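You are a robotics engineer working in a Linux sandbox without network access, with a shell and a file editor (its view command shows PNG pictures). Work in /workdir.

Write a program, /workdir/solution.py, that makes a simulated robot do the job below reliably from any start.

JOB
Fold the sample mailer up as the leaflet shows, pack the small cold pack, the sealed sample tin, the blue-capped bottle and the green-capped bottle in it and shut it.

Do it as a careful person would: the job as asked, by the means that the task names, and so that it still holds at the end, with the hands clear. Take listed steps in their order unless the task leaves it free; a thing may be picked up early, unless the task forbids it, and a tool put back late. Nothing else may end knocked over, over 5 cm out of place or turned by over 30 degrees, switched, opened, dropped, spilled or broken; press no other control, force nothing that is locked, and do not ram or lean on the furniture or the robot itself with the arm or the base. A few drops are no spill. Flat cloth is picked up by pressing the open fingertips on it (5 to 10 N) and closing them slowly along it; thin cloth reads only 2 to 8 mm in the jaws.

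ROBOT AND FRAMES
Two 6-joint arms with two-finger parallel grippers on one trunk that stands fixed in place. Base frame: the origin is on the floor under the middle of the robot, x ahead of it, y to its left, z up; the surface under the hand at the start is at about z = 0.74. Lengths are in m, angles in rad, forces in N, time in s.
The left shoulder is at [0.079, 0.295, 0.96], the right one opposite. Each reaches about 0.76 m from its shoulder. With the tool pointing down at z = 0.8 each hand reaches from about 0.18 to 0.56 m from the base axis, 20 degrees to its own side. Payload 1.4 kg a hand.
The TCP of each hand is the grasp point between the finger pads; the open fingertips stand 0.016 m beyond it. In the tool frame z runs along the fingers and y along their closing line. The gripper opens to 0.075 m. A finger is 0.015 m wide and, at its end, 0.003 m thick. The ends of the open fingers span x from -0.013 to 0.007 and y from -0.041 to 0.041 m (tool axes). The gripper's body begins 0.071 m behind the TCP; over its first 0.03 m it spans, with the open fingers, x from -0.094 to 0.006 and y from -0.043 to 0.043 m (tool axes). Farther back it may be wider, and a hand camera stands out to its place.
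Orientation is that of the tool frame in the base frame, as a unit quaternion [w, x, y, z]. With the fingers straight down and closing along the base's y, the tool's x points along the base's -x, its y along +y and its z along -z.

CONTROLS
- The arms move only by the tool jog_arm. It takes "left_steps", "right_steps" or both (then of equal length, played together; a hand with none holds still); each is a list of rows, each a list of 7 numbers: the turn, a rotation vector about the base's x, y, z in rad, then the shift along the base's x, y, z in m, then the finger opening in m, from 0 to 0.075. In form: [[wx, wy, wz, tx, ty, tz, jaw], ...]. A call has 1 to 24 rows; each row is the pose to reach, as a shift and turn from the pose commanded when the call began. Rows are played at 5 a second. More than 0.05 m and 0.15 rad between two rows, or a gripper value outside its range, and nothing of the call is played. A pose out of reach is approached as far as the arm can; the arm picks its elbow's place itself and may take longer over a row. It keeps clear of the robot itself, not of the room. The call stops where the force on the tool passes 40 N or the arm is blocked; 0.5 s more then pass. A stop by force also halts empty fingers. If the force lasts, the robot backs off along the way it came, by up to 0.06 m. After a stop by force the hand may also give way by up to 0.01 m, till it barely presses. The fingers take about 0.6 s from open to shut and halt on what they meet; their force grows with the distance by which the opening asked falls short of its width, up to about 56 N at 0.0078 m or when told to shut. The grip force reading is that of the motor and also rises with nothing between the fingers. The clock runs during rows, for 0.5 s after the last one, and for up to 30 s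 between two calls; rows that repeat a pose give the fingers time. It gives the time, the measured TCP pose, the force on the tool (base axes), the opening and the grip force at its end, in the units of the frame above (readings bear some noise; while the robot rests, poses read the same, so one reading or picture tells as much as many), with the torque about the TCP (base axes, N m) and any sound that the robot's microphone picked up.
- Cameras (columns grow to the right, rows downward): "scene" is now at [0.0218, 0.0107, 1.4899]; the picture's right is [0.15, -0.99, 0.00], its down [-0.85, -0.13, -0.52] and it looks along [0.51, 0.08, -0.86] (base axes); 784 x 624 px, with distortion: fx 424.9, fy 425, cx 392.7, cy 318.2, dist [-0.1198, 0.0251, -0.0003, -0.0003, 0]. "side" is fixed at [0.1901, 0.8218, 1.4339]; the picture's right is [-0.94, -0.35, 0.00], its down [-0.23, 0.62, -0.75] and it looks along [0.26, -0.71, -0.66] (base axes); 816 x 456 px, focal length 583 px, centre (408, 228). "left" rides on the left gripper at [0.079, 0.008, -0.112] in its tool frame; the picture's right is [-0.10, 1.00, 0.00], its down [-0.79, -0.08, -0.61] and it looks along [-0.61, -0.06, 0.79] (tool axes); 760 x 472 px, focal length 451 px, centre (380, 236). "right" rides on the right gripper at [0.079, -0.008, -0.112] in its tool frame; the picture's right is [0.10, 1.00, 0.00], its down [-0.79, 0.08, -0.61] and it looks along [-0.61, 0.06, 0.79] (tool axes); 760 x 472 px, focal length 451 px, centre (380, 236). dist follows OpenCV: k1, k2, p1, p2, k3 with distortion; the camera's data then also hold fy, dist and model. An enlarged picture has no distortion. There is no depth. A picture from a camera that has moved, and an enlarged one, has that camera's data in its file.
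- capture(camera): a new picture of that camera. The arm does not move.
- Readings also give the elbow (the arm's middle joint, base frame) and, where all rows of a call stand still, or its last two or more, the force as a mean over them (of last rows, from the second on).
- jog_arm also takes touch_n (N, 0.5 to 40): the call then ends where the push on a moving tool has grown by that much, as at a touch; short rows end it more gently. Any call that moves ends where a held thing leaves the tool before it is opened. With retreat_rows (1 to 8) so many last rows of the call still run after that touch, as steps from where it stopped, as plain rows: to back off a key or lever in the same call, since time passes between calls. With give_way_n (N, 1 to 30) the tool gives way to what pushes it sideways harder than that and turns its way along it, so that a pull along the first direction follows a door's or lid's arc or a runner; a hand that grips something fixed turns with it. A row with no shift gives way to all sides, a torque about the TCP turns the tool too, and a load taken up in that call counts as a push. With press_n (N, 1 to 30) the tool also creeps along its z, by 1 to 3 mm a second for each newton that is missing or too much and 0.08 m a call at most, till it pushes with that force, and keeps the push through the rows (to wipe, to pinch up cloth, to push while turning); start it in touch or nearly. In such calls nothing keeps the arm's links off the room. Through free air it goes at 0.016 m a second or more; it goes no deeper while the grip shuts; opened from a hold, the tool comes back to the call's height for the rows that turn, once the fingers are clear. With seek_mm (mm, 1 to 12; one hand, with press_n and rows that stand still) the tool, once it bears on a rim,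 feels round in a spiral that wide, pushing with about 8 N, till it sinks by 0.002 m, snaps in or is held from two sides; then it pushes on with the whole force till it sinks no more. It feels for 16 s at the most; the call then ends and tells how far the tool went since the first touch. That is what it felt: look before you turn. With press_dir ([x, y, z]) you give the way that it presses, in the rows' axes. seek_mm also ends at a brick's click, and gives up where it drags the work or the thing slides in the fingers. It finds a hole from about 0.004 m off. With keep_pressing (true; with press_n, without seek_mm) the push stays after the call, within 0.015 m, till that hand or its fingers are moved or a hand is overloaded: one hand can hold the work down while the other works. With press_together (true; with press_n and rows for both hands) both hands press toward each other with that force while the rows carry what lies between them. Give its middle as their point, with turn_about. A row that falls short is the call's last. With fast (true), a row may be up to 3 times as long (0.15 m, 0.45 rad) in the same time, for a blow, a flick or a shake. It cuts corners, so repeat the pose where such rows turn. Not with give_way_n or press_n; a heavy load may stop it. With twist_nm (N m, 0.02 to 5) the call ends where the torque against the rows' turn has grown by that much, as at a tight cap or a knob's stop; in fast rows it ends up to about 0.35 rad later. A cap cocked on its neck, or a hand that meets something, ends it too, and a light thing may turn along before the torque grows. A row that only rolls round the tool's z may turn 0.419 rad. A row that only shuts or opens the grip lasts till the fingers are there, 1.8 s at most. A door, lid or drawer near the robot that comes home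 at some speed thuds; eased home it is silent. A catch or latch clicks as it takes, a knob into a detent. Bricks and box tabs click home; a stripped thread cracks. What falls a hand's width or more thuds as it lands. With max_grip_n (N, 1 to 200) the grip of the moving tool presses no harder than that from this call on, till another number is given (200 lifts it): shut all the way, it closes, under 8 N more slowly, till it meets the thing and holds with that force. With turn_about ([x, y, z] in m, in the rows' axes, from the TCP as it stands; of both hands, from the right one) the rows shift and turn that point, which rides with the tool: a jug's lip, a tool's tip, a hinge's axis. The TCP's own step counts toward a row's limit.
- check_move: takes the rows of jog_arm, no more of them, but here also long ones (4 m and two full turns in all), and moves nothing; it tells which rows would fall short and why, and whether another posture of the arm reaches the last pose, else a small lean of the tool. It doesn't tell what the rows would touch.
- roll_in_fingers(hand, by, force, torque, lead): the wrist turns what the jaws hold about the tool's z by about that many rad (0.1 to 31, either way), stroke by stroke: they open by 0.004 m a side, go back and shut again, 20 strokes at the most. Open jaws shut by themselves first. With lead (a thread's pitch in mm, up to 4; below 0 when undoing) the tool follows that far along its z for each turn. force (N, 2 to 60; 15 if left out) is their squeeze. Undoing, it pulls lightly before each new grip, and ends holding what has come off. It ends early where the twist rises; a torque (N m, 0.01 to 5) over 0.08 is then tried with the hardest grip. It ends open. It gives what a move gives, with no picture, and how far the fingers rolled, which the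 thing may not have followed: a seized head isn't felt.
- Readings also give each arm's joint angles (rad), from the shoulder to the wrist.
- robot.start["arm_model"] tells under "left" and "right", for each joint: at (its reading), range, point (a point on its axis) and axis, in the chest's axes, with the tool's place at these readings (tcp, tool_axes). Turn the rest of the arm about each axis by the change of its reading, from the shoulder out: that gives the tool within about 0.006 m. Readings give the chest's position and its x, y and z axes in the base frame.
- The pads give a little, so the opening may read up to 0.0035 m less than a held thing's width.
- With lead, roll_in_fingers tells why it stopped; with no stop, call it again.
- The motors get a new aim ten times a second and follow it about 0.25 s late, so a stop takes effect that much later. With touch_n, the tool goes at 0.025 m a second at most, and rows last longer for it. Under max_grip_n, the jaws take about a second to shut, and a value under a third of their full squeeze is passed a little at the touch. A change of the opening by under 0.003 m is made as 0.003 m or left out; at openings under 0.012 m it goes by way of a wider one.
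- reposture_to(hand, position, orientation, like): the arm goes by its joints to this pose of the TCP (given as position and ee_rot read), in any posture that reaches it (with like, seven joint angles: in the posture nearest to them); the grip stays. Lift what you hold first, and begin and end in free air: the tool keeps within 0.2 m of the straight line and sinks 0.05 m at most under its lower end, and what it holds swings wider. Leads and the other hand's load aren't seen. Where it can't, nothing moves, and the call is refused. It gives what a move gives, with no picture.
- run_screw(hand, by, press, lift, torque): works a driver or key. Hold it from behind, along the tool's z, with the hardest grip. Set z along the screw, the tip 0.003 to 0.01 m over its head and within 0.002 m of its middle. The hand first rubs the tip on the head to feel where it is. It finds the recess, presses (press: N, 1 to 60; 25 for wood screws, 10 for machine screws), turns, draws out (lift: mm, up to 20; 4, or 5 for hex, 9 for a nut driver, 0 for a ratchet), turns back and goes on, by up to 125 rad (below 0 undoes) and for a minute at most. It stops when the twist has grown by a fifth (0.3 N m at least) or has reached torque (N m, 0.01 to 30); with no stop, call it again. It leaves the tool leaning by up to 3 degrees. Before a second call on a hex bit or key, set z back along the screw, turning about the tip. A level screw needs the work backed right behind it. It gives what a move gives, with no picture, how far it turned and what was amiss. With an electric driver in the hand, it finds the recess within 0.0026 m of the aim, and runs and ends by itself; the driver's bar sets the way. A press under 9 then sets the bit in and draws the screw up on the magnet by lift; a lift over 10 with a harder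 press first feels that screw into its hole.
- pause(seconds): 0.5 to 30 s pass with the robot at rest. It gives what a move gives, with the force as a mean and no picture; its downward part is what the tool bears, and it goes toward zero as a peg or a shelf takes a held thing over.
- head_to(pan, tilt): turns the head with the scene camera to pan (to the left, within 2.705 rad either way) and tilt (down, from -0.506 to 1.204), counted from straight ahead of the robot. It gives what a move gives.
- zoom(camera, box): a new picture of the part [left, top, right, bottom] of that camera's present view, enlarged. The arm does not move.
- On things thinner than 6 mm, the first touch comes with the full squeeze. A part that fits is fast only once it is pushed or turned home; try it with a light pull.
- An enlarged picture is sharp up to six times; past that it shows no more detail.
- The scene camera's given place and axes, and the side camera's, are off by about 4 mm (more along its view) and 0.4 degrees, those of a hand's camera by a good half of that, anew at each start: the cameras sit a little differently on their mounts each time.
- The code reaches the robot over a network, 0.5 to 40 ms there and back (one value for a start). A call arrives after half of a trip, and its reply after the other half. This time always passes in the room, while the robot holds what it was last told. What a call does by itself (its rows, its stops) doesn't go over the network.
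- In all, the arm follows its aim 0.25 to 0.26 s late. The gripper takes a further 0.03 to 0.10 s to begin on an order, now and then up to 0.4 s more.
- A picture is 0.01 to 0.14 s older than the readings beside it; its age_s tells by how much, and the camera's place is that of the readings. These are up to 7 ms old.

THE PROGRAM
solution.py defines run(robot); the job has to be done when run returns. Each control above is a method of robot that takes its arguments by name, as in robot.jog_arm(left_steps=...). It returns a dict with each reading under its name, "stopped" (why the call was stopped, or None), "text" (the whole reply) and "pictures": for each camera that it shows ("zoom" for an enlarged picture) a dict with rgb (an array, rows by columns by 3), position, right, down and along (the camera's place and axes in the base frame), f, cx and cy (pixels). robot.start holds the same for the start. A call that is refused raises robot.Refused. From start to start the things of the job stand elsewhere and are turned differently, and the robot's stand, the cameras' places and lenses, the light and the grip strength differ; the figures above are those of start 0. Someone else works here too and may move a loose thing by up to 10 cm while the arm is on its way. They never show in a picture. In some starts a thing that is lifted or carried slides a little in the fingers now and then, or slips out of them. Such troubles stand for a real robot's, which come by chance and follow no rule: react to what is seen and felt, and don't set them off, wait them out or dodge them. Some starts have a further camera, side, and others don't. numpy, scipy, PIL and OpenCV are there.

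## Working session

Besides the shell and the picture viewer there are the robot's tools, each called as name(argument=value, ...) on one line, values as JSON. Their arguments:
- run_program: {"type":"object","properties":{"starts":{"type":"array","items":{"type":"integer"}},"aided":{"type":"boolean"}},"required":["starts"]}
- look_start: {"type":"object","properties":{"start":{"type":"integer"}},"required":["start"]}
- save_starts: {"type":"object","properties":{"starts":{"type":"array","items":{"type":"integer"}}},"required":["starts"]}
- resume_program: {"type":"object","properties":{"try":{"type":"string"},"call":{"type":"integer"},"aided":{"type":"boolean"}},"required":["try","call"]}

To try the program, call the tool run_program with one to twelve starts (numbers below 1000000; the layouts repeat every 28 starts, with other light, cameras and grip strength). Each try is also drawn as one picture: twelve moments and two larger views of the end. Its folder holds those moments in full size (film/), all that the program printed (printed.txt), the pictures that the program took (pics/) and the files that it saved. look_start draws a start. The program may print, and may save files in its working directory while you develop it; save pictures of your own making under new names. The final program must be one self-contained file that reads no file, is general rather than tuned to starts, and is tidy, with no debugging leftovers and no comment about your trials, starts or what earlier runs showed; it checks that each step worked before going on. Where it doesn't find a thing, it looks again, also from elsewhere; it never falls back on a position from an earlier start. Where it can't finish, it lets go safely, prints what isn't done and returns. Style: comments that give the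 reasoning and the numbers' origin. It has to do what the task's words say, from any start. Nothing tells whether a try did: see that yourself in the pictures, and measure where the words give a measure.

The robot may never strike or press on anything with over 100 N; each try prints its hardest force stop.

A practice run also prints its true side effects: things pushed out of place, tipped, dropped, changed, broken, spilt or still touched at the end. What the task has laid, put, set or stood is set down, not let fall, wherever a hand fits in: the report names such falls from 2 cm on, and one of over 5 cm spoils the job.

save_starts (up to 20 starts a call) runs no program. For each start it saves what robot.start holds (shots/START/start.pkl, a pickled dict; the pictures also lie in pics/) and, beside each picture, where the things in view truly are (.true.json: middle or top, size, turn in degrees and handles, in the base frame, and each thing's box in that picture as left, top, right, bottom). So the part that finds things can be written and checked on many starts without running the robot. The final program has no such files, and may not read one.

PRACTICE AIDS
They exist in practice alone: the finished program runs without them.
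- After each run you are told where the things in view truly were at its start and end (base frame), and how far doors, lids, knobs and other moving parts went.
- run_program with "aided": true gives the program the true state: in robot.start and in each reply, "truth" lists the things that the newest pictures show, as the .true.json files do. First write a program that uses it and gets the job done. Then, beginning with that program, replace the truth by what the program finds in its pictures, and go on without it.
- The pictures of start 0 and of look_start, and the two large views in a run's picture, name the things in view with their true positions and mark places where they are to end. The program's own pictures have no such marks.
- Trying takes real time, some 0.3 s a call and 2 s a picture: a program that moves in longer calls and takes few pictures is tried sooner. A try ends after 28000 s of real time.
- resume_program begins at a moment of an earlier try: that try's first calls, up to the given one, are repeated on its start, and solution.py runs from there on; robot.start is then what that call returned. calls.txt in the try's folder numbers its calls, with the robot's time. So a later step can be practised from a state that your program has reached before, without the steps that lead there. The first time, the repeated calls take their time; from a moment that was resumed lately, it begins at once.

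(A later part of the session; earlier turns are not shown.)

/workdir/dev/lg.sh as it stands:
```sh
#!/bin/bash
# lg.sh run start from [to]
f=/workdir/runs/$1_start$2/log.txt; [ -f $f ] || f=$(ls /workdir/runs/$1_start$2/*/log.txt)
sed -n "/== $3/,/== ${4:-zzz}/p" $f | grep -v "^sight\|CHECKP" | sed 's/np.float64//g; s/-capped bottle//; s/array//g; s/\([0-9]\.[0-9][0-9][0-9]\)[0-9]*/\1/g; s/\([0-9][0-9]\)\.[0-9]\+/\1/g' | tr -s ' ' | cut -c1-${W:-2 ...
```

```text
start 36: the program ran to its end; ended at 1280 s after 741 calls; force stops 0; side effects: none; picture: runs/073_start36/film.png
truly, at the start (base frame, m): sample mailer middle [0.461, 0.104, 0.741], turned -92.0 degrees; small cold pack middle [0.652, -0.218, 0.749], turned 175.0 degrees; sample mailer inside top [0.465, 0.103, 0.743], turned -92.0 degrees; sealed sample tin middle [0.456, -0.261, 0.751], turned 123.0 degrees; blue-capped bottle middle [0.618, 0.433, 0.753], turned 19.0 degrees; green-capped bottle middle [0.472, 0.456, 0.753], turned -164.0 degrees; sample mailer left front ear middle [0.379, 0.23, 0.741], turned to -0.0 degrees (shut 90.0, open 0.0); sample mailer front wall middle [0.375, 0.106, 0.741], turned to -0.0 degrees (shut 90.0, open 0.0); sample mailer left outer wall middle [0.465, 0.239, 0.741], turned to -0.0 degrees (shut 90.0, open 0.0); sample mailer left wall top middle [0.466, 0.275, 0.741], turned to 0.0 degrees (shut 90.0, open 0.0); sample mailer left inner wall middle [0.467, 0.311, 0.741], turned to 0.0 degrees (shut 90.0, open 0.0); sample mailer left back ear middle [0.549, 0.225, 0.741], turned to 0.0 degrees (shut 90.0, open 0.0); sample mailer right front ear middle [0.372, -0.018, 0.741], turned to -0.0 degrees (shut 90.0, open 0.0); sample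 mailer back wall middle [0.547, 0.101, 0.741], turned to -0.0 degrees (shut 90.0, open 0.0); sample mailer right outer wall middle [0.457, -0.032, 0.741], turned to -0.0 degrees (shut 90.0, open 0.0); sample mailer left lid wing middle [0.635, 0.215, 0.741], turned to 0.0 degrees (shut 90.0, open 0.0)
truly, at the end (base frame, m): sample mailer middle [0.437, 0.001, 0.741], turned -90.0 degrees; small cold pack middle [0.442, 0.002, 0.752], turned 180.0 degrees; sample mailer inside top [0.441, 0.001, 0.743], turned -90.0 degrees; sealed sample tin middle [0.446, 0.001, 0.772], turned 117.0 degrees; blue-capped bottle middle [0.443, -0.057, 0.756], turned 1.0 degrees; green-capped bottle middle [0.446, 0.057, 0.756], turned 180.0 degrees; sample mailer right wall top middle [0.438, -0.099, 0.807], turned to 90.1 degrees (shut 90.0, open 0.0); sample mailer right front ear middle [0.408, -0.1, 0.773], turned to 89.5 degrees (shut 90.0, open 0.0); sample mailer left wall top middle [0.437, 0.101, 0.807], turned to 90.2 degrees (shut 90.0, open 0.0); sample mailer right outer wall middle [0.438, -0.103, 0.774], turned to 89.6 degrees (shut 90.0, open 0.0); sample mailer left front ear middle [0.406, 0.101, 0.773], turned to 89.5 degrees (shut 90.0, open 0.0); sample mailer right inner wall middle [0.438, -0.096, 0.775], turned to 89.2 degrees (shut 90.0, open 0.0); sample mailer left outer wall middle [0.437, 0.104, 0.774], turned to 89.6 degrees (shut 90.0, open 0.0); sample mailer right lid wing middle [0.439, -0.091, 0.78], turned to 90.4 degrees (shut 90.0, open 0.0)
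truly, parts that move: sample mailer left front ear turns from 90 (shut) to 0 (open) degrees: -0 at the start, -74.9 to 144 on the way, 89.5 at the end; sample mailer front wall turns from 90 (shut) to 0 (open) degrees: -0 at the start, -0 to 160.1 on the way, 89.3 at the end; sample mailer left outer wall turns from 90 (shut) to 0 (open) degrees: -0 at the start, -0.9 to 90.4 on the way, 89.6 at the end; sample mailer left wall top turns from 90 (shut) to 0 (open) degrees: 0 at the start, 0 to 99.3 on the way, 90.2 at the end; sample mailer left inner wall turns from 90 (shut) to 0 (open) degrees: 0 at the start, 0 to 107.8 on the way, 89.2 at the end; sample mailer left back ear turns from 90 (shut) to 0 (open) degrees: 0 at the start, -72.9 to 148.5 on the way, 89.5 at the end; sample mailer right front ear turns from 90 (shut) to 0 (open) degrees: -0 at the start, -74.9 to 144.4 on the way, 89.5 at the end; sample mailer back wall turns from 90 (shut) to 0 (open) degrees: -0 at the start, -0.1 to 159.5 on the way, 91 at the end
DONE

start 37: the program ran to its end; ended at 1546 s after 875 calls; force stops 0; side effects: none; picture: runs/073_start37/film.png
truly, at the start (base frame, m): sample mailer middle [0.362, 0.05, 0.741], turned -59.0 degrees; small cold pack middle [0.354, -0.321, 0.749], turned 74.0 degrees; sample mailer inside top [0.366, 0.053, 0.743], turned -59.0 degrees; sealed sample tin middle [0.588, -0.134, 0.751], turned -29.0 degrees; blue-capped bottle middle [0.67, 0.309, 0.753], turned 173.0 degrees; green-capped bottle middle [0.424, 0.39, 0.753], turned 119.0 degrees; sample mailer left back ear middle [0.371, 0.2, 0.741], turned to 0.0 degrees (shut 90.0, open 0.0); sample mailer right front ear middle [0.354, -0.1, 0.741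], turned to -0.0 degrees (shut 90.0, open 0.0); sample mailer left outer wall middle [0.292, 0.167, 0.741], turned to -0.0 degrees (shut 90.0, open 0.0); sample mailer left wall top middle [0.273, 0.197, 0.741], turned to -0.0 degrees (shut 90.0, open 0.0); sample mailer front wall middle [0.289, 0.006, 0.741], turned to 0.0 degrees (shut 90.0, open 0.0); sample mailer left inner wall middle [0.255, 0.227, 0.741], turned to 0.0 degrees (shut 90.0, open 0.0); sample mailer right outer wall middle [0.433, -0.066, 0.741], turned to -0.0 degrees (shut 90.0, open 0.0); sample mailer left lid wing middle [0.449, 0.239, 0.741], turned to 0.0 degrees (shut 90.0, open 0.0); sample mailer right wall top middle [0.452, -0.096, 0.741], turned to 0.0 degrees (shut 90.0, open 0.0); sample mailer back wall middle [0.436, 0.096, 0.741], turned to -0.0 degrees (shut 90.0, open 0.0)
truly, at the end (base frame, m): sample mailer middle [0.476, 0.043, 0.741], turned -83.0 degrees; small cold pack middle [0.484, 0.041, 0.752], turned 7.0 degrees; sample mailer inside top [0.48, 0.044, 0.743], turned -83.0 degrees; sealed sample tin middle [0.489, 0.042, 0.772], turned -39.0 degrees; blue-capped bottle middle [0.497, -0.022, 0.756], turned -171.0 degrees; green-capped bottle middle [0.482, 0.105, 0.756], turned -173.0 degrees; sample mailer left wall top middle [0.464, 0.143, 0.807], turned to 89.6 degrees (shut 90.0, open 0.0); sample mailer left lid wing middle [0.467, 0.132, 0.833], turned to 95.3 degrees (shut 90.0, open 0.0); sample mailer left front ear middle [0.434, 0.139, 0.772], turned to 89.5 degrees (shut 90.0, open 0.0); sample mailer left outer wall middle [0.463, 0.146, 0.774], turned to 89.6 degrees (shut 90.0, open 0.0); sample mailer left inner wall middle [0.464, 0.139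, 0.775], turned to 89.8 degrees (shut 90.0, open 0.0); sample mailer left back ear middle [0.493, 0.146, 0.772], turned to 89.5 degrees (shut 90.0, open 0.0)
truly, parts that move: sample mailer left back ear turns from 90 (shut) to 0 (open) degrees: 0 at the start, -74.9 to 147.5 on the way, 89.5 at the end; sample mailer right front ear turns from 90 (shut) to 0 (open) degrees: -0 at the start, -75.9 to 145.4 on the way, 89.5 at the end; sample mailer left outer wall turns from 90 (shut) to 0 (open) degrees: -0 at the start, -0.1 to 90.4 on the way, 89.6 at the end; sample mailer left wall top turns from 90 (shut) to 0 (open) degrees: -0 at the start, -0.1 to 99.4 on the way, 89.6 at the end; sample mailer front wall turns from 90 (shut) to 0 (open) degrees: 0 at the start, 0 to 160.4 on the way, 90.4 at the end; sample mailer left inner wall turns from 90 (shut) to 0 (open) degrees: 0 at the start, 0 to 105.4 on the way, 89.8 at the end; sample mailer right outer wall turns from 90 (shut) to 0 (open) degrees: -0 at the start, -0 to 90.4 on the way, 89.6 at the end; sample mailer left lid wing turns from 90 (shut) to 0 (open) degrees: 0 at the start, 0 to 165.6 on the way, 95.3 at the end
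FAILED the lid does not stay shut

start 38: the program ran to its end; ended at 1638 s after 941 calls; force stops 0; side effects: none; picture: runs/073_start38/film.png
truly, at the start (base frame, m): sample mailer middle [0.429, 0.033, 0.741], turned -83.0 degrees; small cold pack middle [0.628, -0.208, 0.749], turned -179.0 degrees; sample mailer inside top [0.433, 0.034, 0.743], turned -83.0 degrees; sealed sample tin middle [0.464, -0.255, 0.751], turned -92.0 degrees; blue-capped bottle middle [0.585, 0.413, 0.753], turned 64.0 degrees; green-capped bottle middle [0.483, 0.338, 0.753], turned 110.0 degrees; sample mailer right front ear middle [0.359, -0.099, 0.741], turned to -0.0 degrees (shut 90.0, open 0.0); sample mailer right outer wall middle [0.445, -0.102, 0.741], turned to -0.0 degrees (shut 90.0, open 0.0); sample mailer front wall middle [0.343, 0.023, 0.741], turned to 0.0 degrees (shut 90.0, open 0.0); sample mailer right wall top middle [0.449, -0.137, 0.741], turned to 0.0 degrees (shut 90.0, open 0.0); sample mailer right inner wall middle [0.453, -0.172, 0.741], turned to 0.0 degrees (shut 90.0, open 0.0); sample mailer right back ear middle [0.528, -0.08, 0.741], turned to 0.0 degrees (shut 90.0, open 0.0); sample mailer back wall middle [0.515, 0.043, 0.741], turned to -0.0 degrees (shut 90.0, open 0.0); sample mailer left front ear middle [0.33, 0.147, 0.741], turned to -0.0 degrees (shut 90.0, open 0.0); sample mailer left outer wall middle [0.413, 0.168, 0.741], turned to -0.0 degrees (shut 90.0, open 0.0); sample mailer right lid wing middle [0.613, -0.062, 0.741], turned to 0.0 degrees (shut 90.0, open 0.0)
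truly, at the end (base frame, m): sample mailer middle [0.428, 0.023, 0.741], turned -80.0 degrees; small cold pack middle [0.431, 0.024, 0.752], turned -171.0 degrees; sample mailer inside top [0.432, 0.024, 0.743], turned -80.0 degrees; sealed sample tin middle [0.438, 0.025, 0.772], turned -90.0 degrees; blue-capped bottle middle [0.447, -0.036, 0.756], turned 10.0 degrees; green-capped bottle middle [0.432, 0.086, 0.756], turned -171.0 degrees; sample mailer left wall top middle [0.411, 0.122, 0.807], turned to 89.9 degrees (shut 90.0, open 0.0); sample mailer left lid wing middle [0.409, 0.112, 0.817], turned to 91.7 degrees (shut 90.0, open 0.0); sample mailer left outer wall middle [0.411, 0.125, 0.774], turned to 89.6 degrees (shut 90.0, open 0.0); sample mailer left front ear middle [0.382, 0.117, 0.772], turned to 89.5 degrees (shut 90.0, open 0.0); sample mailer left inner wall middle [0.412, 0.118, 0.775], turned to 89.4 degrees (shut 90.0, open 0.0); sample mailer left back ear middle [0.44, 0.127, 0.772], turned to 89.5 degrees (shut 90.0, open 0.0)
truly, parts that move: sample mailer right front ear turns from 90 (shut) to 0 (open) degrees: -0 at the start, -72.9 to 145.8 on the way, 89.5 at the end; sample mailer right outer wall turns from 90 (shut) to 0 (open) degrees: -0 at the start, -0 to 90.4 on the way, 89.6 at the end; sample mailer front wall turns from 90 (shut) to 0 (open) degrees: 0 at the start, 0 to 159.8 on the way, 91 at the end; sample mailer right wall top turns from 90 (shut) to 0 (open) degrees: 0 at the start, 0 to 98.7 on the way, 89.4 at the end; sample mailer right inner wall turns from 90 (shut) to 0 (open) degrees: 0 at the start, -0.1 to 109 on the way, 90 at the end; sample mailer right back ear turns from 90 (shut) to 0 (open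) degrees: 0 at the start, -72.4 to 146.5 on the way, 89.5 at the end; sample mailer back wall turns from 90 (shut) to 0 (open) degrees: -0 at the start, -0.1 to 159.3 on the way, 91.2 at the end; sample mailer left front ear turns from 90 (shut) to 0 (open) degrees: -0 at the start, -73.8 to 143.8 on the way, 89.5 at the end
FAILED the lid does not stay shut

start 39: the program ran to its end; ended at 1402 s after 785 calls; force stops 0; side effects: none; picture: runs/073_start39/film.png
truly, at the start (base frame, m): sample mailer middle [0.413, 0.02, 0.741], turned -86.0 degrees; small cold pack middle [0.508, -0.324, 0.749], turned -169.0 degrees; sample mailer inside top [0.417, 0.02, 0.743], turned -86.0 degrees; sealed sample tin middle [0.644, -0.199, 0.751], turned -126.0 degrees; blue-capped bottle middle [0.457, 0.387, 0.753], turned 2.0 degrees; green-capped bottle middle [0.583, 0.276, 0.753], turned 90.0 degrees; sample mailer left front ear middle [0.32, 0.138, 0.741], turned to -0.0 degrees (shut 90.0, open 0.0); sample mailer left outer wall middle [0.405, 0.155, 0.741], turned to -0.0 degrees (shut 90.0, open 0.0); sample mailer left wall top middle [0.402, 0.191, 0.741], turned to 0.0 degrees (shut 90.0, open 0.0); sample mailer left inner wall middle [0.4, 0.226, 0.741], turned to 0.0 degrees (shut 90.0, open 0.0); sample mailer left back ear middle [0.49, 0.149, 0.741], turned to 0.0 degrees (shut 90.0, open 0.0); sample mailer front wall middle [0.327, 0.014, 0.741], turned to 0.0 degrees (shut 90.0, open 0.0); sample mailer back wall middle [0.5, 0.025, 0.741], turned to -0.0 degrees (shut 90.0, open 0.0); sample mailer left lid wing middle [0.577, 0.146, 0.741], turned to 0.0 degrees (shut 90.0, open 0.0); sample mailer lid middle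 [0.584, 0.03, 0.741], turned to -0.0 degrees (shut 90.0, open 0.0); sample mailer right front ear middle [0.336, -0.109, 0.741], turned to -0.0 degrees (shut 90.0, open 0.0)
truly, at the end (base frame, m): sample mailer middle [0.491, 0.07, 0.741], turned -77.0 degrees; small cold pack middle [0.499, 0.07, 0.752], turned -167.0 degrees; sample mailer inside top [0.495, 0.071, 0.743], turned -77.0 degrees; sealed sample tin middle [0.502, 0.069, 0.772], turned -122.0 degrees; blue-capped bottle middle [0.508, 0.006, 0.756], turned 13.0 degrees; green-capped bottle middle [0.489, 0.133, 0.756], turned -167.0 degrees; sample mailer left lid wing middle [0.473, 0.158, 0.833], turned to 94.1 degrees (shut 90.0, open 0.0); sample mailer left wall top middle [0.469, 0.168, 0.806], turned to 90.4 degrees (shut 90.0, open 0.0); sample mailer left front ear middle [0.439, 0.161, 0.773], turned to 89.5 degrees (shut 90.0, open 0.0); sample mailer left outer wall middle [0.468, 0.171, 0.774], turned to 89.6 degrees (shut 90.0, open 0.0); sample mailer left inner wall middle [0.47, 0.164, 0.775], turned to 89.0 degrees (shut 90.0, open 0.0); sample mailer left back ear middle [0.498, 0.174, 0.772], turned to 89.5 degrees (shut 90.0, open 0.0)
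truly, parts that move: sample mailer left front ear turns from 90 (shut) to 0 (open) degrees: -0 at the start, -74.7 to 146.7 on the way, 89.5 at the end; sample mailer left outer wall turns from 90 (shut) to 0 (open) degrees: -0 at the start, -0.5 to 90.4 on the way, 89.6 at the end; sample mailer left wall top turns from 90 (shut) to 0 (open) degrees: 0 at the start, 0 to 99.4 on the way, 90.4 at the end; sample mailer left inner wall turns from 90 (shut) to 0 (open) degrees: 0 at the start, 0 to 99.5 on the way, 89 at the end; sample mailer left back ear turns from 90 (shut) to 0 (open) degrees: 0 at the start, -75.1 to 147.5 on the way, 89.5 at the end; sample mailer front wall turns from 90 (shut) to 0 (open) degrees: 0 at the start, 0 to 160 on the way, 89.9 at the end; sample mailer back wall turns from 90 (shut) to 0 (open) degrees: -0 at the start, -0.1 to 160.2 on the way, 91.2 at the end; sample mailer left lid wing turns from 90 (shut) to 0 (open) degrees: 0 at the start, -0.1 to 166.5 on the way, 94.1 at the end
FAILED the lid does not stay shut

start 40: the program ran to its end; ended at 1415 s after 806 calls; force stops 0; side effects: none; picture: runs/073_start40/film.png
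truly, at the start (base frame, m): sample mailer middle [0.338, 0.014, 0.742], turned -93.0 degrees; small cold pack middle [0.366, -0.478, 0.749], turned 7.0 degrees; sample mailer inside top [0.342, 0.014, 0.743], turned -93.0 degrees; sealed sample tin middle [0.403, -0.196, 0.751], turned -104.0 degrees; blue-capped bottle middle [0.513, 0.269, 0.753], turned -22.0 degrees; green-capped bottle middle [0.329, 0.329, 0.753], turned -68.0 degrees; sample mailer left wall top middle [0.345, 0.186, 0.742], turned to 0.0 degrees (shut 90.0, open 0.0); sample mailer left inner wall middle [0.347, 0.221, 0.742], turned to 0.0 degrees (shut 90.0, open 0.0); sample mailer right wall top middle [0.33, -0.158, 0.742], turned to -0.0 degrees (shut 90.0, open 0.0); sample mailer left outer wall middle [0.344, 0.15, 0.742], turned to -0.0 degrees (shut 90.0, open 0.0); sample mailer right inner wall middle [0.328, -0.193, 0.742], turned to 0.0 degrees (shut 90.0, open 0.0); sample mailer right outer wall middle [0.332, -0.122, 0.742], turned to 0.0 degrees (shut 90.0, open 0.0); sample mailer right back ear middle [0.417, -0.114, 0.741], turned to 0.0 degrees (shut 90.0, open 0.0); sample mailer left back ear middle [0.428, 0.134, 0.741], turned to 0.0 degrees (shut 90.0, open 0.0); sample mailer left front ear middle [0.258, 0.141, 0.742], turned to 0.0 degrees (shut 90.0, open 0.0); sample mailer right front ear middle [0.247, -0.106, 0.742], turned to 0.0 degrees (shut 90.0, open 0.0)
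truly, at the end (base frame, m): sample mailer middle [0.419, 0.01, 0.741], turned -82.0 degrees; small cold pack middle [0.425, 0.012, 0.752], turned 6.0 degrees; sample mailer inside top [0.423, 0.011, 0.743], turned -82.0 degrees; sealed sample tin middle [0.428, 0.013, 0.772], turned -111.0 degrees; blue-capped bottle middle [0.432, -0.053, 0.756], turned 9.0 degrees; green-capped bottle middle [0.416, 0.07, 0.756], turned 8.0 degrees; sample mailer left wall top middle [0.405, 0.109, 0.807], turned to 89.4 degrees (shut 90.0, open 0.0); sample mailer left lid wing middle [0.402, 0.099, 0.817], turned to 94.2 degrees (shut 90.0, open 0.0); sample mailer left outer wall middle [0.404, 0.113, 0.774], turned to 89.6 degrees (shut 90.0, open 0.0); sample mailer left front ear middle [0.375, 0.105, 0.772], turned to 89.5 degrees (shut 90.0, open 0.0); sample mailer left inner wall middle [0.405, 0.106, 0.775], turned to 90.0 degrees (shut 90.0, open 0.0); sample mailer left back ear middle [0.434, 0.113, 0.772], turned to 89.5 degrees (shut 90.0, open 0.0); sample mailer right wall top middle [0.433, -0.089, 0.807], turned to 89.3 degrees (shut 90.0, open 0.0); sample mailer right front ear middle [0.404, -0.093, 0.772], turned to 89.5 degrees (shut 90.0, open 0.0); sample mailer right lid wing middle [0.428, -0.079, 0.817], turned to 95.3 degrees (shut 90.0, open 0.0)
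truly, parts that move: sample mailer left wall top turns from 90 (shut) to 0 (open) degrees: 0 at the start, 0 to 99.5 on the way, 89.4 at the end; sample mailer left inner wall turns from 90 (shut) to 0 (open) degrees: 0 at the start, 0 to 111 on the way, 90 at the end; sample mailer right wall top turns from 90 (shut) to 0 (open) degrees: -0 at the start, -0 to 99.7 on the way, 89.3 at the end; sample mailer left outer wall turns from 90 (shut) to 0 (open) degrees: -0 at the start, -0 to 90.4 on the way, 89.6 at the end; sample mailer right inner wall turns from 90 (shut) to 0 (open) degrees: 0 at the start, -0.1 to 106.7 on the way, 90 at the end; sample mailer right outer wall turns from 90 (shut) to 0 (open) degrees: 0 at the start, 0 to 90.4 on the way, 89.6 at the end; sample mailer right back ear turns from 90 (shut) to 0 (open) degrees: 0 at the start, -65.7 to 145.9 on the way, 89.5 at the end; sample mailer left back ear turns from 90 (shut) to 0 (open) degrees: 0 at the start, -65.7 to 148.5 on the way, 89.5 at the end
FAILED the lid does not stay shut

start 41: the program ran to its end; ended at 1228 s after 726 calls; force stops 1, the hardest at 40 N; side effects: none; picture: runs/073_start41/film.png
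truly, at the start (base frame, m): sample mailer middle [0.316, -0.072, 0.741], turned -43.0 degrees; small cold pack middle [0.347, -0.351, 0.749], turned 126.0 degrees; sample mailer inside top [0.319, -0.069, 0.743], turned -43.0 degrees; sealed sample tin middle [0.453, -0.367, 0.751], turned 7.0 degrees; blue-capped bottle middle [0.252, 0.169, 0.753], turned -158.0 degrees; green-capped bottle middle [0.285, 0.329, 0.753], turned -34.0 degrees; sample mailer left back ear middle [0.284, 0.075, 0.741], turned to 0.0 degrees (shut 90.0, open 0.0); sample mailer left outer wall middle [0.217, 0.021, 0.741], turned to -0.0 degrees (shut 90.0, open 0.0); sample mailer left wall top middle [0.191, 0.046, 0.741], turned to -0.0 degrees (shut 90.0, open 0.0); sample mailer left inner wall middle [0.165, 0.07, 0.741], turned to -0.0 degrees (shut 90.0, open 0.0); sample mailer left lid wing middle [0.349, 0.132, 0.741], turned to 0.0 degrees (shut 90.0, open 0.0); sample mailer back wall middle [0.376, -0.009, 0.741], turned to -0.0 degrees (shut 90.0, open 0.0); sample mailer left front ear middle [0.168, -0.049, 0.741], turned to -0.0 degrees (shut 90.0, open 0.0); sample mailer right front ear middle [0.348, -0.219, 0.741], turned to -0.0 degrees (shut 90.0, open 0.0); sample mailer lid middle [0.434, 0.053, 0.741], turned to -0.0 degrees (shut 90.0, open 0.0); sample mailer front wall middle [0.257, -0.135, 0.741], turned to 0.0 degrees (shut 90.0, open 0.0)
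truly, at the end (base frame, m): sample mailer middle [0.412, 0.008, 0.741], turned -89.0 degrees; small cold pack middle [0.42, 0.01, 0.752], turned 179.0 degrees; sample mailer inside top [0.416, 0.008, 0.743], turned -89.0 degrees; sealed sample tin middle [0.422, 0.01, 0.772], turned 17.0 degrees; blue-capped bottle middle [0.425, -0.05, 0.756], turned 179.0 degrees; green-capped bottle middle [0.41, 0.064, 0.756], turned -1.0 degrees; sample mailer left wall top middle [0.411, 0.108, 0.807], turned to 89.8 degrees (shut 90.0, open 0.0); sample mailer left front ear middle [0.38, 0.108, 0.773], turned to 89.5 degrees (shut 90.0, open 0.0); sample mailer left outer wall middle [0.411, 0.112, 0.774], turned to 89.6 degrees (shut 90.0, open 0.0); sample mailer right wall top middle [0.414, -0.092, 0.807], turned to 89.8 degrees (shut 90.0, open 0.0); sample mailer left inner wall middle [0.411, 0.104, 0.775], turned to 89.5 degrees (shut 90.0, open 0.0); sample mailer right front ear middle [0.383, -0.092, 0.773], turned to 89.5 degrees (shut 90.0, open 0.0); sample mailer left lid wing middle [0.413, 0.099, 0.78], turned to 93.2 degrees (shut 90.0, open 0.0); sample mailer right outer wall middle [0.414, -0.095, 0.774], turned to 89.6 degrees (shut 90.0, open 0.0); sample mailer left back ear middle [0.44, 0.109, 0.772], turned to 89.5 degrees (shut 90.0, open 0.0)
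truly, parts that move: sample mailer left back ear turns from 90 (shut) to 0 (open) degrees: 0 at the start, -73.5 to 147.1 on the way, 89.5 at the end; sample mailer left outer wall turns from 90 (shut) to 0 (open) degrees: -0 at the start, -0 to 90.4 on the way, 89.6 at the end; sample mailer left wall top turns from 90 (shut) to 0 (open) degrees: -0 at the start, -0.1 to 99.1 on the way, 89.8 at the end; sample mailer left inner wall turns from 90 (shut) to 0 (open) degrees: -0 at the start, -0.1 to 111 on the way, 89.5 at the end; sample mailer left lid wing turns from 90 (shut) to 0 (open) degrees: 0 at the start, 0 to 166.7 on the way, 93.2 at the end; sample mailer back wall turns from 90 (shut) to 0 (open) degrees: -0 at the start, -0.1 to 159.7 on the way, 91.2 at the end; sample mailer left front ear turns from 90 (shut) to 0 (open) degrees: -0 at the start, -75 to 145.3 on the way, 89.5 at the end; sample mailer right front ear turns from 90 (shut) to 0 (open) degrees: -0 at the start, -75 to 146.9 on the way, 89.5 at the end
DONE
```

```bash
cd /workdir; python3 dev/sumlog.py 073; for s in 28 32 34; do echo "#### $s"; W=190 dev/lg.sh 073 $s shut | head -60; done
```

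```text
start28 FAILED the lid does not stay shut | left_side 2 slip slip; pack3 2; left_wing 2; shut 8 slip slip
start30 FAILED the lid does not stay shut | keep_room 1 RETREAT; pack0 2; left_wing 2; right_wing 3; shut 8 miss
start31 FAILED the lid does not stay shut | make_room 5 RETREAT slip RETREAT; right_side 4 slip 40N RETREAT; left_wing 2; right_wing 3; shut 8 40N RETREAT
start32 DONE | make_room 4; rb_ear 4; left_wing 2
start33 DONE | make_room 2 RETREAT; lf_ear 4 40N RETREAT; pack1 2 slip RETREAT; left_wing 2
start34 FAILED the lid does not stay shut | turn_blank 6; left_wing 2; shut 8 slip slip
start36 DONE | turn_blank 7; left_side 2 slip; right_side 2 slip; pack0 3 RETREAT; left_wing 2; right_wing 3
start37 FAILED the lid does not stay shut | make_room 5 slip RETREAT; right_side 2 slip; left_wing 2 slip; right_wing 4; shut 8
start38 FAILED the lid does not stay shut | make_room 7 RETREAT RETREAT RETREAT RETREAT; left_side 2 slip; right_side 2 slip; pack1 6 RETREAT RETREAT RETREAT RETREAT RETREAT; left_wing 2; right_wing 3; shut 8
start39 FAILED the lid does not stay shut | survey 1 q0.65; left_side 2 slip slip; right_side 2 slip; left_wing 2; shut 8
start40 FAILED the lid does not stay shut | square_up 1 q0.78; left_side 2 slip; right_side 2 slip; left_wing 2; right_wing 3; shut 8 q0.64
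start41 DONE | keep_room 1; lift_edges 2 40N RETREAT miss; pack3 2; left_wing 2; right_wing 3; shut 4
#### 28
== shut
 frame 94 0.01 -0.0
LOOK t1131 [ 0.426 -0.004] 2.3 q0.97 err [-1 11] 0.3 F=41/nan lid=-3/nan | RIW=89 RWT=90
 tuck [-12 0.215 136] [-12 -0. 135] 0.042
 truth [0.427, -0.015, 0.741] y2.0 t0 BW=91 FW=89 LLW=93 LWT=90 lid=31 RFE=90 RIW=89 RLW=87 RWT=90 TF=105
 truth [0.426, -0.015, 0.741] y2.0 t0 BW=91 FW=89 LBE=90 LLW=93 lid=39 RBE=90 RIW=89 RLW=88 RWT=90 TF=112
 reply: stopped in row 1 (right hand): the held thing left the tool; the commanded pose is now the measured one
 stopped: [(([ 0.71, 0.28, 2.06, 0.13, 1.4 , -0.95]), ([-0.5, -1.1, 1.5]))]
 truth [0.427, -0.015, 0.741] y2.0 t0 BW=91 FW=89 LBE=90 LIW=90 LLW=93 lid=45 RBE=90 RLW=88 RWT=90 TF=119
 truth [0.427, -0.015, 0.741] y2.0 t0 BW=91 FW=89 LBE=90 LIW=90 LLW=93 lid=48 RBE=90 RLW=88 RWT=90 TF=119
 truth [0.427, -0.015, 0.741] y2.0 t0 BW=91 FW=89 LBE=90 LIW=90 LLW=93 lid=54 RBE=90 RLW=88 RWT=90 TF=121
 truth [0.427, -0.015, 0.741] y2.0 t0 BW=91 FW=89 LBE=90 LLW=93 lid=61 RBE=90 RFE=90 RLW=88 RWT=90 TF=120
 truth [0.416, -0.017, 0.741] y2.0 t0 BW=91 FW=89 LBE=90 LLW=93 lid=52 RFE=90 RIW=89 RLW=88 RWT=90 TF=70
 lid [-27 10 93] [-3.8 -2.3 16. ]
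 truth [0.426, -0.005, 0.744] y0.0 t2 BW=90 FW=89 LLW=93 LWT=90 lid=48 RFE=90 RIW=89 RLW=88 RWT=90 TF=72
 truth [0.423, -0.004, 0.741] y0.0 t0 FW=90 LBE=90 LIW=90 LLW=93 LOW=90 LWT=90 lid=29 RLW=88 RWT=90 TF=70
LOOK t1202 [0.422 0.007] 0.6 q0.90 err [-1 11] 0.6 F=89/nan lid=30/nan | LIW=90 RWT=90
 frame 91 0.04 0.04
LOOK t1202 [0.422 0.007] 0.7 q0.93 err [-1 11] 0.7 F=89/nan lid=30/nan | LIW=90 RWT=90
 tuck [-14 -3.943 131] [-12 -0. 135] 0.043
 truth [0.425, -0.004, 0.741] y0.0 t0 BW=90 FW=90 LLW=93 LWT=90 lid=36 RFE=90 RIW=89 RLW=88 RWT=90 TF=101
 truth [0.428, -0.004, 0.741] y4.0 t0 BW=90 FW=90 LBE=90 LLW=93 lid=44 RBE=90 RIW=89 RLW=88 RWT=90 TF=106
 truth [0.428, -0.004, 0.741] y4.0 t0 BW=91 FW=90 LBE=90 LLW=93 lid=49 RBE=90 RIW=89 RLW=88 RWT=90 TF=112
 truth [0.428, -0.004, 0.741] y4.0 t0 BW=91 FW=90 LBE=90 LLW=93 lid=52 RBE=90 RIW=89 RLW=88 RWT=90 TF=114
 truth [0.428, -0.004, 0.741] y4.0 t0 BW=91 FW=90 LBE=90 LLW=93 lid=58 RBE=90 RIW=89 RLW=88 RWT=90 TF=114
 truth [0.428, -0.003, 0.741] y4.0 t0 BW=91 FW=90 LBE=90 LLW=93 lid=64 RBE=90 RFE=90 RLW=89 RWT=90 TF=112
 truth [0.418, -0.005, 0.741] y3.0 t0 BW=91 FW=89 LLW=93 lid=56 RBE=90 RFE=90 RIW=89 RLW=89 RWT=90 TF=70
 lid [-26 13 96] [-2.9 -2.6 14]
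 truth [0.432, 0.011, 0.742] y1.0 t1 BW=90 FW=89 LBE=90 LLW=93 LWT=90 lid=50 RFE=90 RLW=89 RWT=90 TF=67
 truth [0.431, 0.013, 0.741] y0.0 t0 FW=90 LBE=90 LIW=90 LLW=93 LOW=90 LWT=90 lid=33 RLW=89 RWT=90 TF=69
LOOK t1267 [0.431 0.024] 0.3 q0.87 err [ 0 11] 0.3 F=89/nan lid=42/nan | LIW=90
 frame 92 0.05 0.05
LOOK t1267 [0.43 0.024] 0.3 q0.89 err [-1 11] 0.3 F=89/nan lid=33/nan | LIW=90
 tuck [ -4.691 1.429 139] [-12 0. 135] 0.042
 truth [0.462, 0.018, 0.741] y-1.0 t0 BW=90 FW=90 LLW=93 LWT=90 lid=42 RFE=90 RIW=90 RLW=89 RWT=90 TF=72
 truth [0.448, 0.01, 0.741] y1.0 t0 BW=91 FW=90 LBE=90 LLW=93 LWT=89 lid=56 RBE=90 RLW=89 RWT=90 TF=83
 truth [0.448, 0.01, 0.741] y1.0 t0 BW=91 FW=90 LBE=90 LLW=93 LWT=89 lid=60 RBE=90 RLW=89 RWT=90 TF=85
 truth [0.448, 0.01, 0.741] y1.0 t0 BW=91 FW=90 LBE=90 LLW=93 LWT=89 lid=63 RBE=90 RLW=89 RWT=90 TF=87
 truth [0.448, 0.01, 0.741] y1.0 t0 BW=91 FW=90 LBE=90 LLW=93 LWT=89 lid=66 RBE=90 RLW=89 RWT=90 TF=89
 truth [0.448, 0.01, 0.741] y1.0 t0 BW=91 FW=90 LBE=90 LLW=93 lid=68 RBE=90 RFE=90 RLW=89 RWT=90 TF=91
 truth [0.433, 0.008, 0.741] y3.0 t0 BW=91 FW=90 LBE=90 LLW=93 lid=61 RBE=90 RFE=90 RLW=89 RWT=90 TF=70
 lid [-29 13 95] [-4.7 -2. 14]
 truth [0.445, 0.026, 0.742] y2.0 t1 FW=90 LBE=90 LIW=90 LLW=93 LOW=90 LWT=89 lid=55 RLW=89 RWT=90 TF=64
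 reply: stopped in row 3 (right hand): the held thing left the tool; the commanded pose is now the measured one
 stopped: [(([ 0.76, 0.45, 1.84, 0.22, 1.39, -0.82]), ([0. , 0.4, 0.5]))]
 truth [0.438, 0.026, 0.741] y3.0 t0 FW=90 LBE=90 LIW=90 LLW=93 LOW=90 LWT=89 lid=36 RLW=89 RWT=90 TF=68
LOOK t1334 [0.437 0.037] 3.2 q0.87 err [-1 11] 0.2 F=89/nan lid=90/nan | 
 frame 37 0.11 0.02
LOOK t1334 [0.437 0.037] 3.2 q0.91 err [-1 11] 0.2 F=89/nan lid=34/nan | 
 tuck [ -8.559 -2.743 132 ] [-12 -0. 135] 0.042
 truth [0.457, 0.027, 0.741] y3.0 t0 BW=90 FW=90 LLW=93 LWT=89 lid=42 RFE=90 RIW=90 RLW=89 RWT=90 TF=84
 truth [0.456, 0.026, 0.741] y4.0 t0 BW=91 FW=90 LBE=90 LLW=93 LWT=89 lid=53 RBE=90 RLW=89 RWT=90 TF=85
 truth [0.456, 0.026, 0.741] y4.0 t0 BW=91 FW=90 LBE=90 LLW=93 LWT=89 lid=58 RBE=90 RLW=89 RWT=90 TF=86
 truth [0.456, 0.026, 0.741] y4.0 t0 BW=91 FW=90 LBE=90 LLW=93 LWT=89 lid=62 RBE=90 RLW=89 RWT=90 TF=87
 truth [0.455, 0.026, 0.741] y4.0 t0 BW=91 FW=90 LBE=90 LLW=93 LWT=89 lid=65 RBE=90 RLW=89 RWT=90 TF=88
 truth [0.455, 0.026, 0.741] y4.0 t0 BW=91 FW=90 LBE=90 LLW=93 lid=68 RBE=90 RFE=90 RLW=89 RWT=90 TF=90
 truth [0.445, 0.024, 0.741] y3.0 t0 BW=91 FW=90 LBE=90 LLW=93 lid=64 RBE=90 RFE=90 RLW=89 RWT=90 TF=70
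 lid [-59 -4.981 63] [-0.9 -1.8 8.7]
 truth [0.443, 0.025, 0.741] y4.0 t0 FW=91 LBE=90 LLW=93 LWT=89 lid=86 RFE=90 RIW=90 RLW=89 RWT=90 TF=56
 truth [0.443, 0.025, 0.741] y4.0 t0 FW=91 LBE=90 LIW=90 LLW=93 LOW=90 LWT=89 lid=54 RLW=89 RWT=90 TF=56
#### 32
== shut
 frame 52 0.01 -0.02
LOOK t1171 [ 0.414 -0. ] 2.6 q0.99 err [-5 4] -0.4 F=59/nan lid=-3/nan | LIW=89 RIW=89 RWT=90
 tuck [-12 -0.417 134 ] [-12 -0. 135] 0.043
 truth [0.419, -0.004, 0.741] y3.0 t0 BW=91 FW=89 LLW=95 LWT=90 lid=32 RFE=90 RIW=89 RLW=87 RWT=90 TF=107
 truth [0.418, -0.003, 0.742] y3.0 t0 BW=91 FW=89 LBE=90 LIW=89 LLW=95 lid=40 RBE=90 RLW=88 RWT=90 TF=111
 truth [0.421, -0.003, 0.741] y3.0 t0 BW=91 FW=89 LBE=90 LLW=95 lid=43 RBE=90 RIW=89 RLW=88 RWT=90 TF=116
 truth [0.421, -0.003, 0.741] y3.0 t0 BW=91 FW=89 LBE=90 LLW=95 lid=48 RBE=90 RIW=89 RLW=88 RWT=90 TF=117
 truth [0.421, -0.003, 0.741] y3.0 t0 BW=91 FW=89 LBE=90 LLW=95 lid=57 RBE=90 RIW=89 RLW=88 RWT=90 TF=116
 truth [0.422, -0.003, 0.741] y3.0 t0 BW=91 FW=89 LBE=90 LLW=95 lid=66 RBE=90 RFE=90 RLW=89 RWT=90 TF=113
 truth [0.411, -0.005, 0.741] y4.0 t0 BW=91 FW=89 LLW=95 lid=58 RBE=90 RFE=90 RIW=89 RLW=89 RWT=90 TF=106
 lid [-60 -4.415 58] [-1.3 0.3 5.6]
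 truth [0.41, -0.006, 0.741] y4.0 t0 BW=91 FW=89 LFE=90 LLW=95 lid=91 RFE=90 RIW=89 RLW=89 RWT=90 TF=88
 truth [0.41, -0.006, 0.741] y4.0 t0 FW=89 LBE=90 LLW=95 LWT=90 lid=92 RFE=90 RIW=89 RLW=89 RWT=90 TF=88
LOOK t1237 [ 0.405 -0.003] 3.8 q0.95 err [-5 3] -0.2 F=89/nan lid=90/nan | LIW=89 RIW=89 RWT=90 RW=89
 frame 91 0.81 0.81
DONE
#### 34
== shut
 frame 86 0.01 -0.03
LOOK t1102 [ 0.422 -0.001] 2.9 q0.95 err [-1 2] -0.1 F=56/nan lid=-3/nan | LIW=89 RWT=90
 tuck [-12 0.256 138] [-12 -0. 135] 0.043
 truth [0.423, -0.003, 0.741] y3.0 t0 BW=91 FW=89 LLW=95 LWT=90 lid=35 RFE=90 RIW=89 RLW=92 RWT=90 TF=102
 truth [0.423, -0.003, 0.741] y3.0 t0 BW=91 FW=89 LBE=90 LLW=95 lid=46 RBE=90 RIW=89 RLW=92 RWT=90 TF=107
 truth [0.423, -0.003, 0.741] y3.0 t0 BW=91 FW=89 LBE=90 LLW=95 lid=50 RBE=90 RIW=89 RLW=92 RWT=90 TF=111
 truth [0.423, -0.003, 0.741] y3.0 t0 BW=91 FW=89 LBE=90 LLW=95 lid=55 RBE=90 RIW=89 RLW=92 RWT=90 TF=112
 truth [0.423, -0.003, 0.741] y3.0 t0 BW=91 FW=89 LBE=90 LLW=95 lid=62 RBE=90 RFE=90 RLW=92 RWT=90 TF=118
 truth [0.423, -0.003, 0.741] y3.0 t0 BW=91 FW=89 LLW=95 lid=66 RBE=90 RFE=90 RIW=89 RLW=92 RWT=90 TF=115
 truth [0.415, -0.005, 0.741] y1.0 t0 BW=91 FW=89 LBE=90 LLW=95 lid=55 RFE=90 RIW=89 RLW=92 RWT=90 TF=67
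 lid [-26 14 95] [-4.6 -2.8 15]
 truth [0.431, 0.012, 0.742] y1.0 t0 BW=90 FW=89 LBE=90 LLW=95 LWT=90 lid=48 RFE=90 RLW=92 RWT=90 TF=65
 truth [0.431, 0.014, 0.741] y1.0 t0 FW=90 LBE=90 LIW=90 LLW=95 LOW=90 LWT=90 lid=33 RLW=92 RWT=90 TF=67
LOOK t1169 [0.431 0.017] 0.8 q0.84 err [0 3] -0.2 F=89/nan lid=90/nan | LIW=90
 frame 88 0.02 -0.02
LOOK t1169 [0.43 0.017] 0.9 q0.91 err [-1 3] -0.1 F=89/nan lid=33/nan | LIW=90
 tuck [ -7.269 -3.139 134] [-12 -0. 135] 0.042
 truth [0.451, 0.015, 0.741] y1.0 t0 BW=90 FW=90 LLW=95 LWT=90 lid=43 RFE=90 RIW=89 RLW=92 RWT=90 TF=82
 truth [0.447, 0.014, 0.741] y3.0 t0 BW=91 FW=90 LBE=90 LLW=95 lid=52 RBE=90 RIW=89 RLW=92 RWT=90 TF=87
 truth [0.446, 0.014, 0.741] y3.0 t0 BW=91 FW=90 LBE=90 LLW=95 lid=58 RBE=90 RIW=89 RLW=92 RWT=90 TF=88
 truth [0.446, 0.014, 0.741] y3.0 t0 BW=91 FW=90 LBE=90 LLW=95 lid=61 RBE=90 RIW=89 RLW=92 RWT=90 TF=90
 truth [0.446, 0.014, 0.741] y3.0 t0 BW=91 FW=90 LBE=90 LLW=95 lid=65 RBE=90 RIW=89 RLW=92 RWT=90 TF=92
 truth [0.446, 0.014, 0.741] y3.0 t0 BW=91 FW=90 LBE=90 lid=69 RBE=90 RFE=90 RIW=89 RLW=92 RWT=90 TF=92
 truth [0.435, 0.012, 0.741] y4.0 t0 BW=91 FW=90 LBE=90 LLW=95 lid=63 RBE=90 RFE=90 RLW=92 RWT=90 TF=67
 lid [-29 14 94] [-3.8 -2. 13]
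 truth [0.449, 0.028, 0.742] y3.0 t0 FW=90 LBE=90 LIW=90 LLW=95 LOW=90 LWT=90 lid=57 RLW=92 RWT=90 TF=62
 truth [0.451, 0.031, 0.741] y3.0 t0 FW=90 LBE=90 LFE=90 LIW=90 LLW=95 LOW=90 LWT=90 lid=36 RLW=92 TF=64
LOOK t1232 [0.451 0.034] 3.4 q0.92 err [0 3] 0.4 F=89/nan lid=90/nan | LIW=90
 frame 37 0.06 -0.03
LOOK t1232 [0.451 0.034] 3.4 q0.88 err [0 3] 0.4 F=89/nan lid=35/nan | LIW=90
 tuck [ -7.121 -2.984 134] [-12 0. 135] 0.042
 truth [0.474, 0.032, 0.741] y4.0 t0 BW=90 FW=90 LLW=95 LWT=90 lid=43 RFE=90 RIW=89 RLW=92 RWT=90 TF=79
 truth [0.47, 0.03, 0.741] y5.0 t0 BW=91 FW=90 LBE=90 LLW=94 lid=54 RBE=90 RIW=89 RLW=92 RWT=90 TF=83
 truth [0.47, 0.03, 0.741] y5.0 t0 BW=91 FW=90 LBE=90 LLW=94 lid=60 RBE=90 RIW=89 RLW=92 RWT=90 TF=84
 truth [0.47, 0.03, 0.741] y5.0 t0 BW=91 FW=90 LBE=90 LLW=94 lid=63 RBE=90 RIW=89 RLW=92 RWT=90 TF=84
 truth [0.47, 0.03, 0.741] y5.0 t0 BW=91 FW=90 LBE=90 LLW=94 lid=66 RBE=90 RIW=89 RLW=92 RWT=90 TF=86
 truth [0.47, 0.03, 0.741] y5.0 t0 BW=91 FW=90 LBE=90 LLW=94 lid=70 RBE=90 RFE=90 RLW=92 RWT=90 TF=87
 truth [0.457, 0.027, 0.741] y5.0 t0 BW=91 FW=90 LBE=90 LLW=94 lid=65 RBE=90 RFE=90 RLW=92 RWT=90 TF=67
 lid [-32 11 92] [-5. -3.1 13]
 truth [0.47, 0.044, 0.742] y5.0 t0 FW=90 LBE=90 LIW=90 LLW=94 LOW=90 LWT=90 lid=59 RLW=92 RWT=90 TF=61
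 reply: stopped in row 3 (right hand): the held thing left the tool; the commanded pose is now the measured one
 stopped: [(([ 0.76, 0.5 , 1.72, 0.24, 1.35, -0.87]), ([0. , 1. , 0.3]))]
 truth [0.463, 0.045, 0.741] y6.0 t0 FW=90 LBE=90 LIW=90 LLW=94 LOW=90 LWT=90 lid=39 RLW=92 RWT=90 TF=64
LOOK t1298 [0.462 0.05 ] 6.1 q0.95 err [-1 5] 0.1 F=89/nan lid=90/nan | LIW=90
 frame 39 0.08 -0.03
LOOK t1298 [0.463 0.048] 6.1 q0.91 err [0 3] 0.1 F=89/nan lid=36/nan | LIW=90
 tuck [ -8.130 -3.625 132 ] [-12 -0. 135] 0.042
 truth [0.485, 0.047, 0.741] y8.0 t0 BW=90 FW=90 LLW=94 LWT=90 lid=45 RFE=90 RIW=89 RLW=92 RWT=90 TF=80
 truth [0.482, 0.047, 0.741] y9.0 t0 BW=91 FW=90 LBE=90 LLW=94 lid=53 RBE=90 RIW=89 RLW=92 RWT=90 TF=85
 truth [0.482, 0.047, 0.741] y9.0 t0 BW=91 FW=90 LBE=90 LLW=94 lid=58 RBE=90 RIW=89 RLW=92 RWT=90 TF=86
 truth [0.482, 0.047, 0.741] y9.0 t0 BW=91 FW=90 LBE=90 LLW=94 lid=61 RBE=90 RIW=89 RLW=92 RWT=90 TF=86
 truth [0.482, 0.046, 0.741] y9.0 t0 BW=91 FW=90 LBE=90 LLW=94 lid=67 RBE=90 RIW=89 RLW=92 RWT=90 TF=86
 truth [0.482, 0.046, 0.741] y8.0 t0 BW=91 FW=90 LBE=90 LLW=94 lid=69 RBE=90 RFE=90 RLW=92 RWT=90 TF=87
 truth [0.469, 0.044, 0.741] y9.0 t0 BW=91 FW=90 LBE=90 lid=65 RBE=90 RFE=90 RIW=89 RLW=92 RWT=90 TF=67
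 lid [-30 11 94] [-4. -1.3 13]
 truth [0.48, 0.06, 0.742] y9.0 t0 FW=90 LBE=90 LIW=90 LLW=94 LOW=90 LWT=89 lid=58 RLW=92 RWT=90 TF=61
 reply: stopped in row 3 (right hand): the held thing left the tool; the commanded pose is now the measured one
 stopped: [(([ 0.76, 0.55, 1.65, 0.27, 1.33, -0.92]), ([0.2, 1.2, 1.6]))]
 truth [0.471, 0.061, 0.741] y9.0 t0 FW=90 LBE=90 LIW=90 LLW=94 LOW=90 LWT=89 lid=40 RLW=92 RWT=90 TF=64
```

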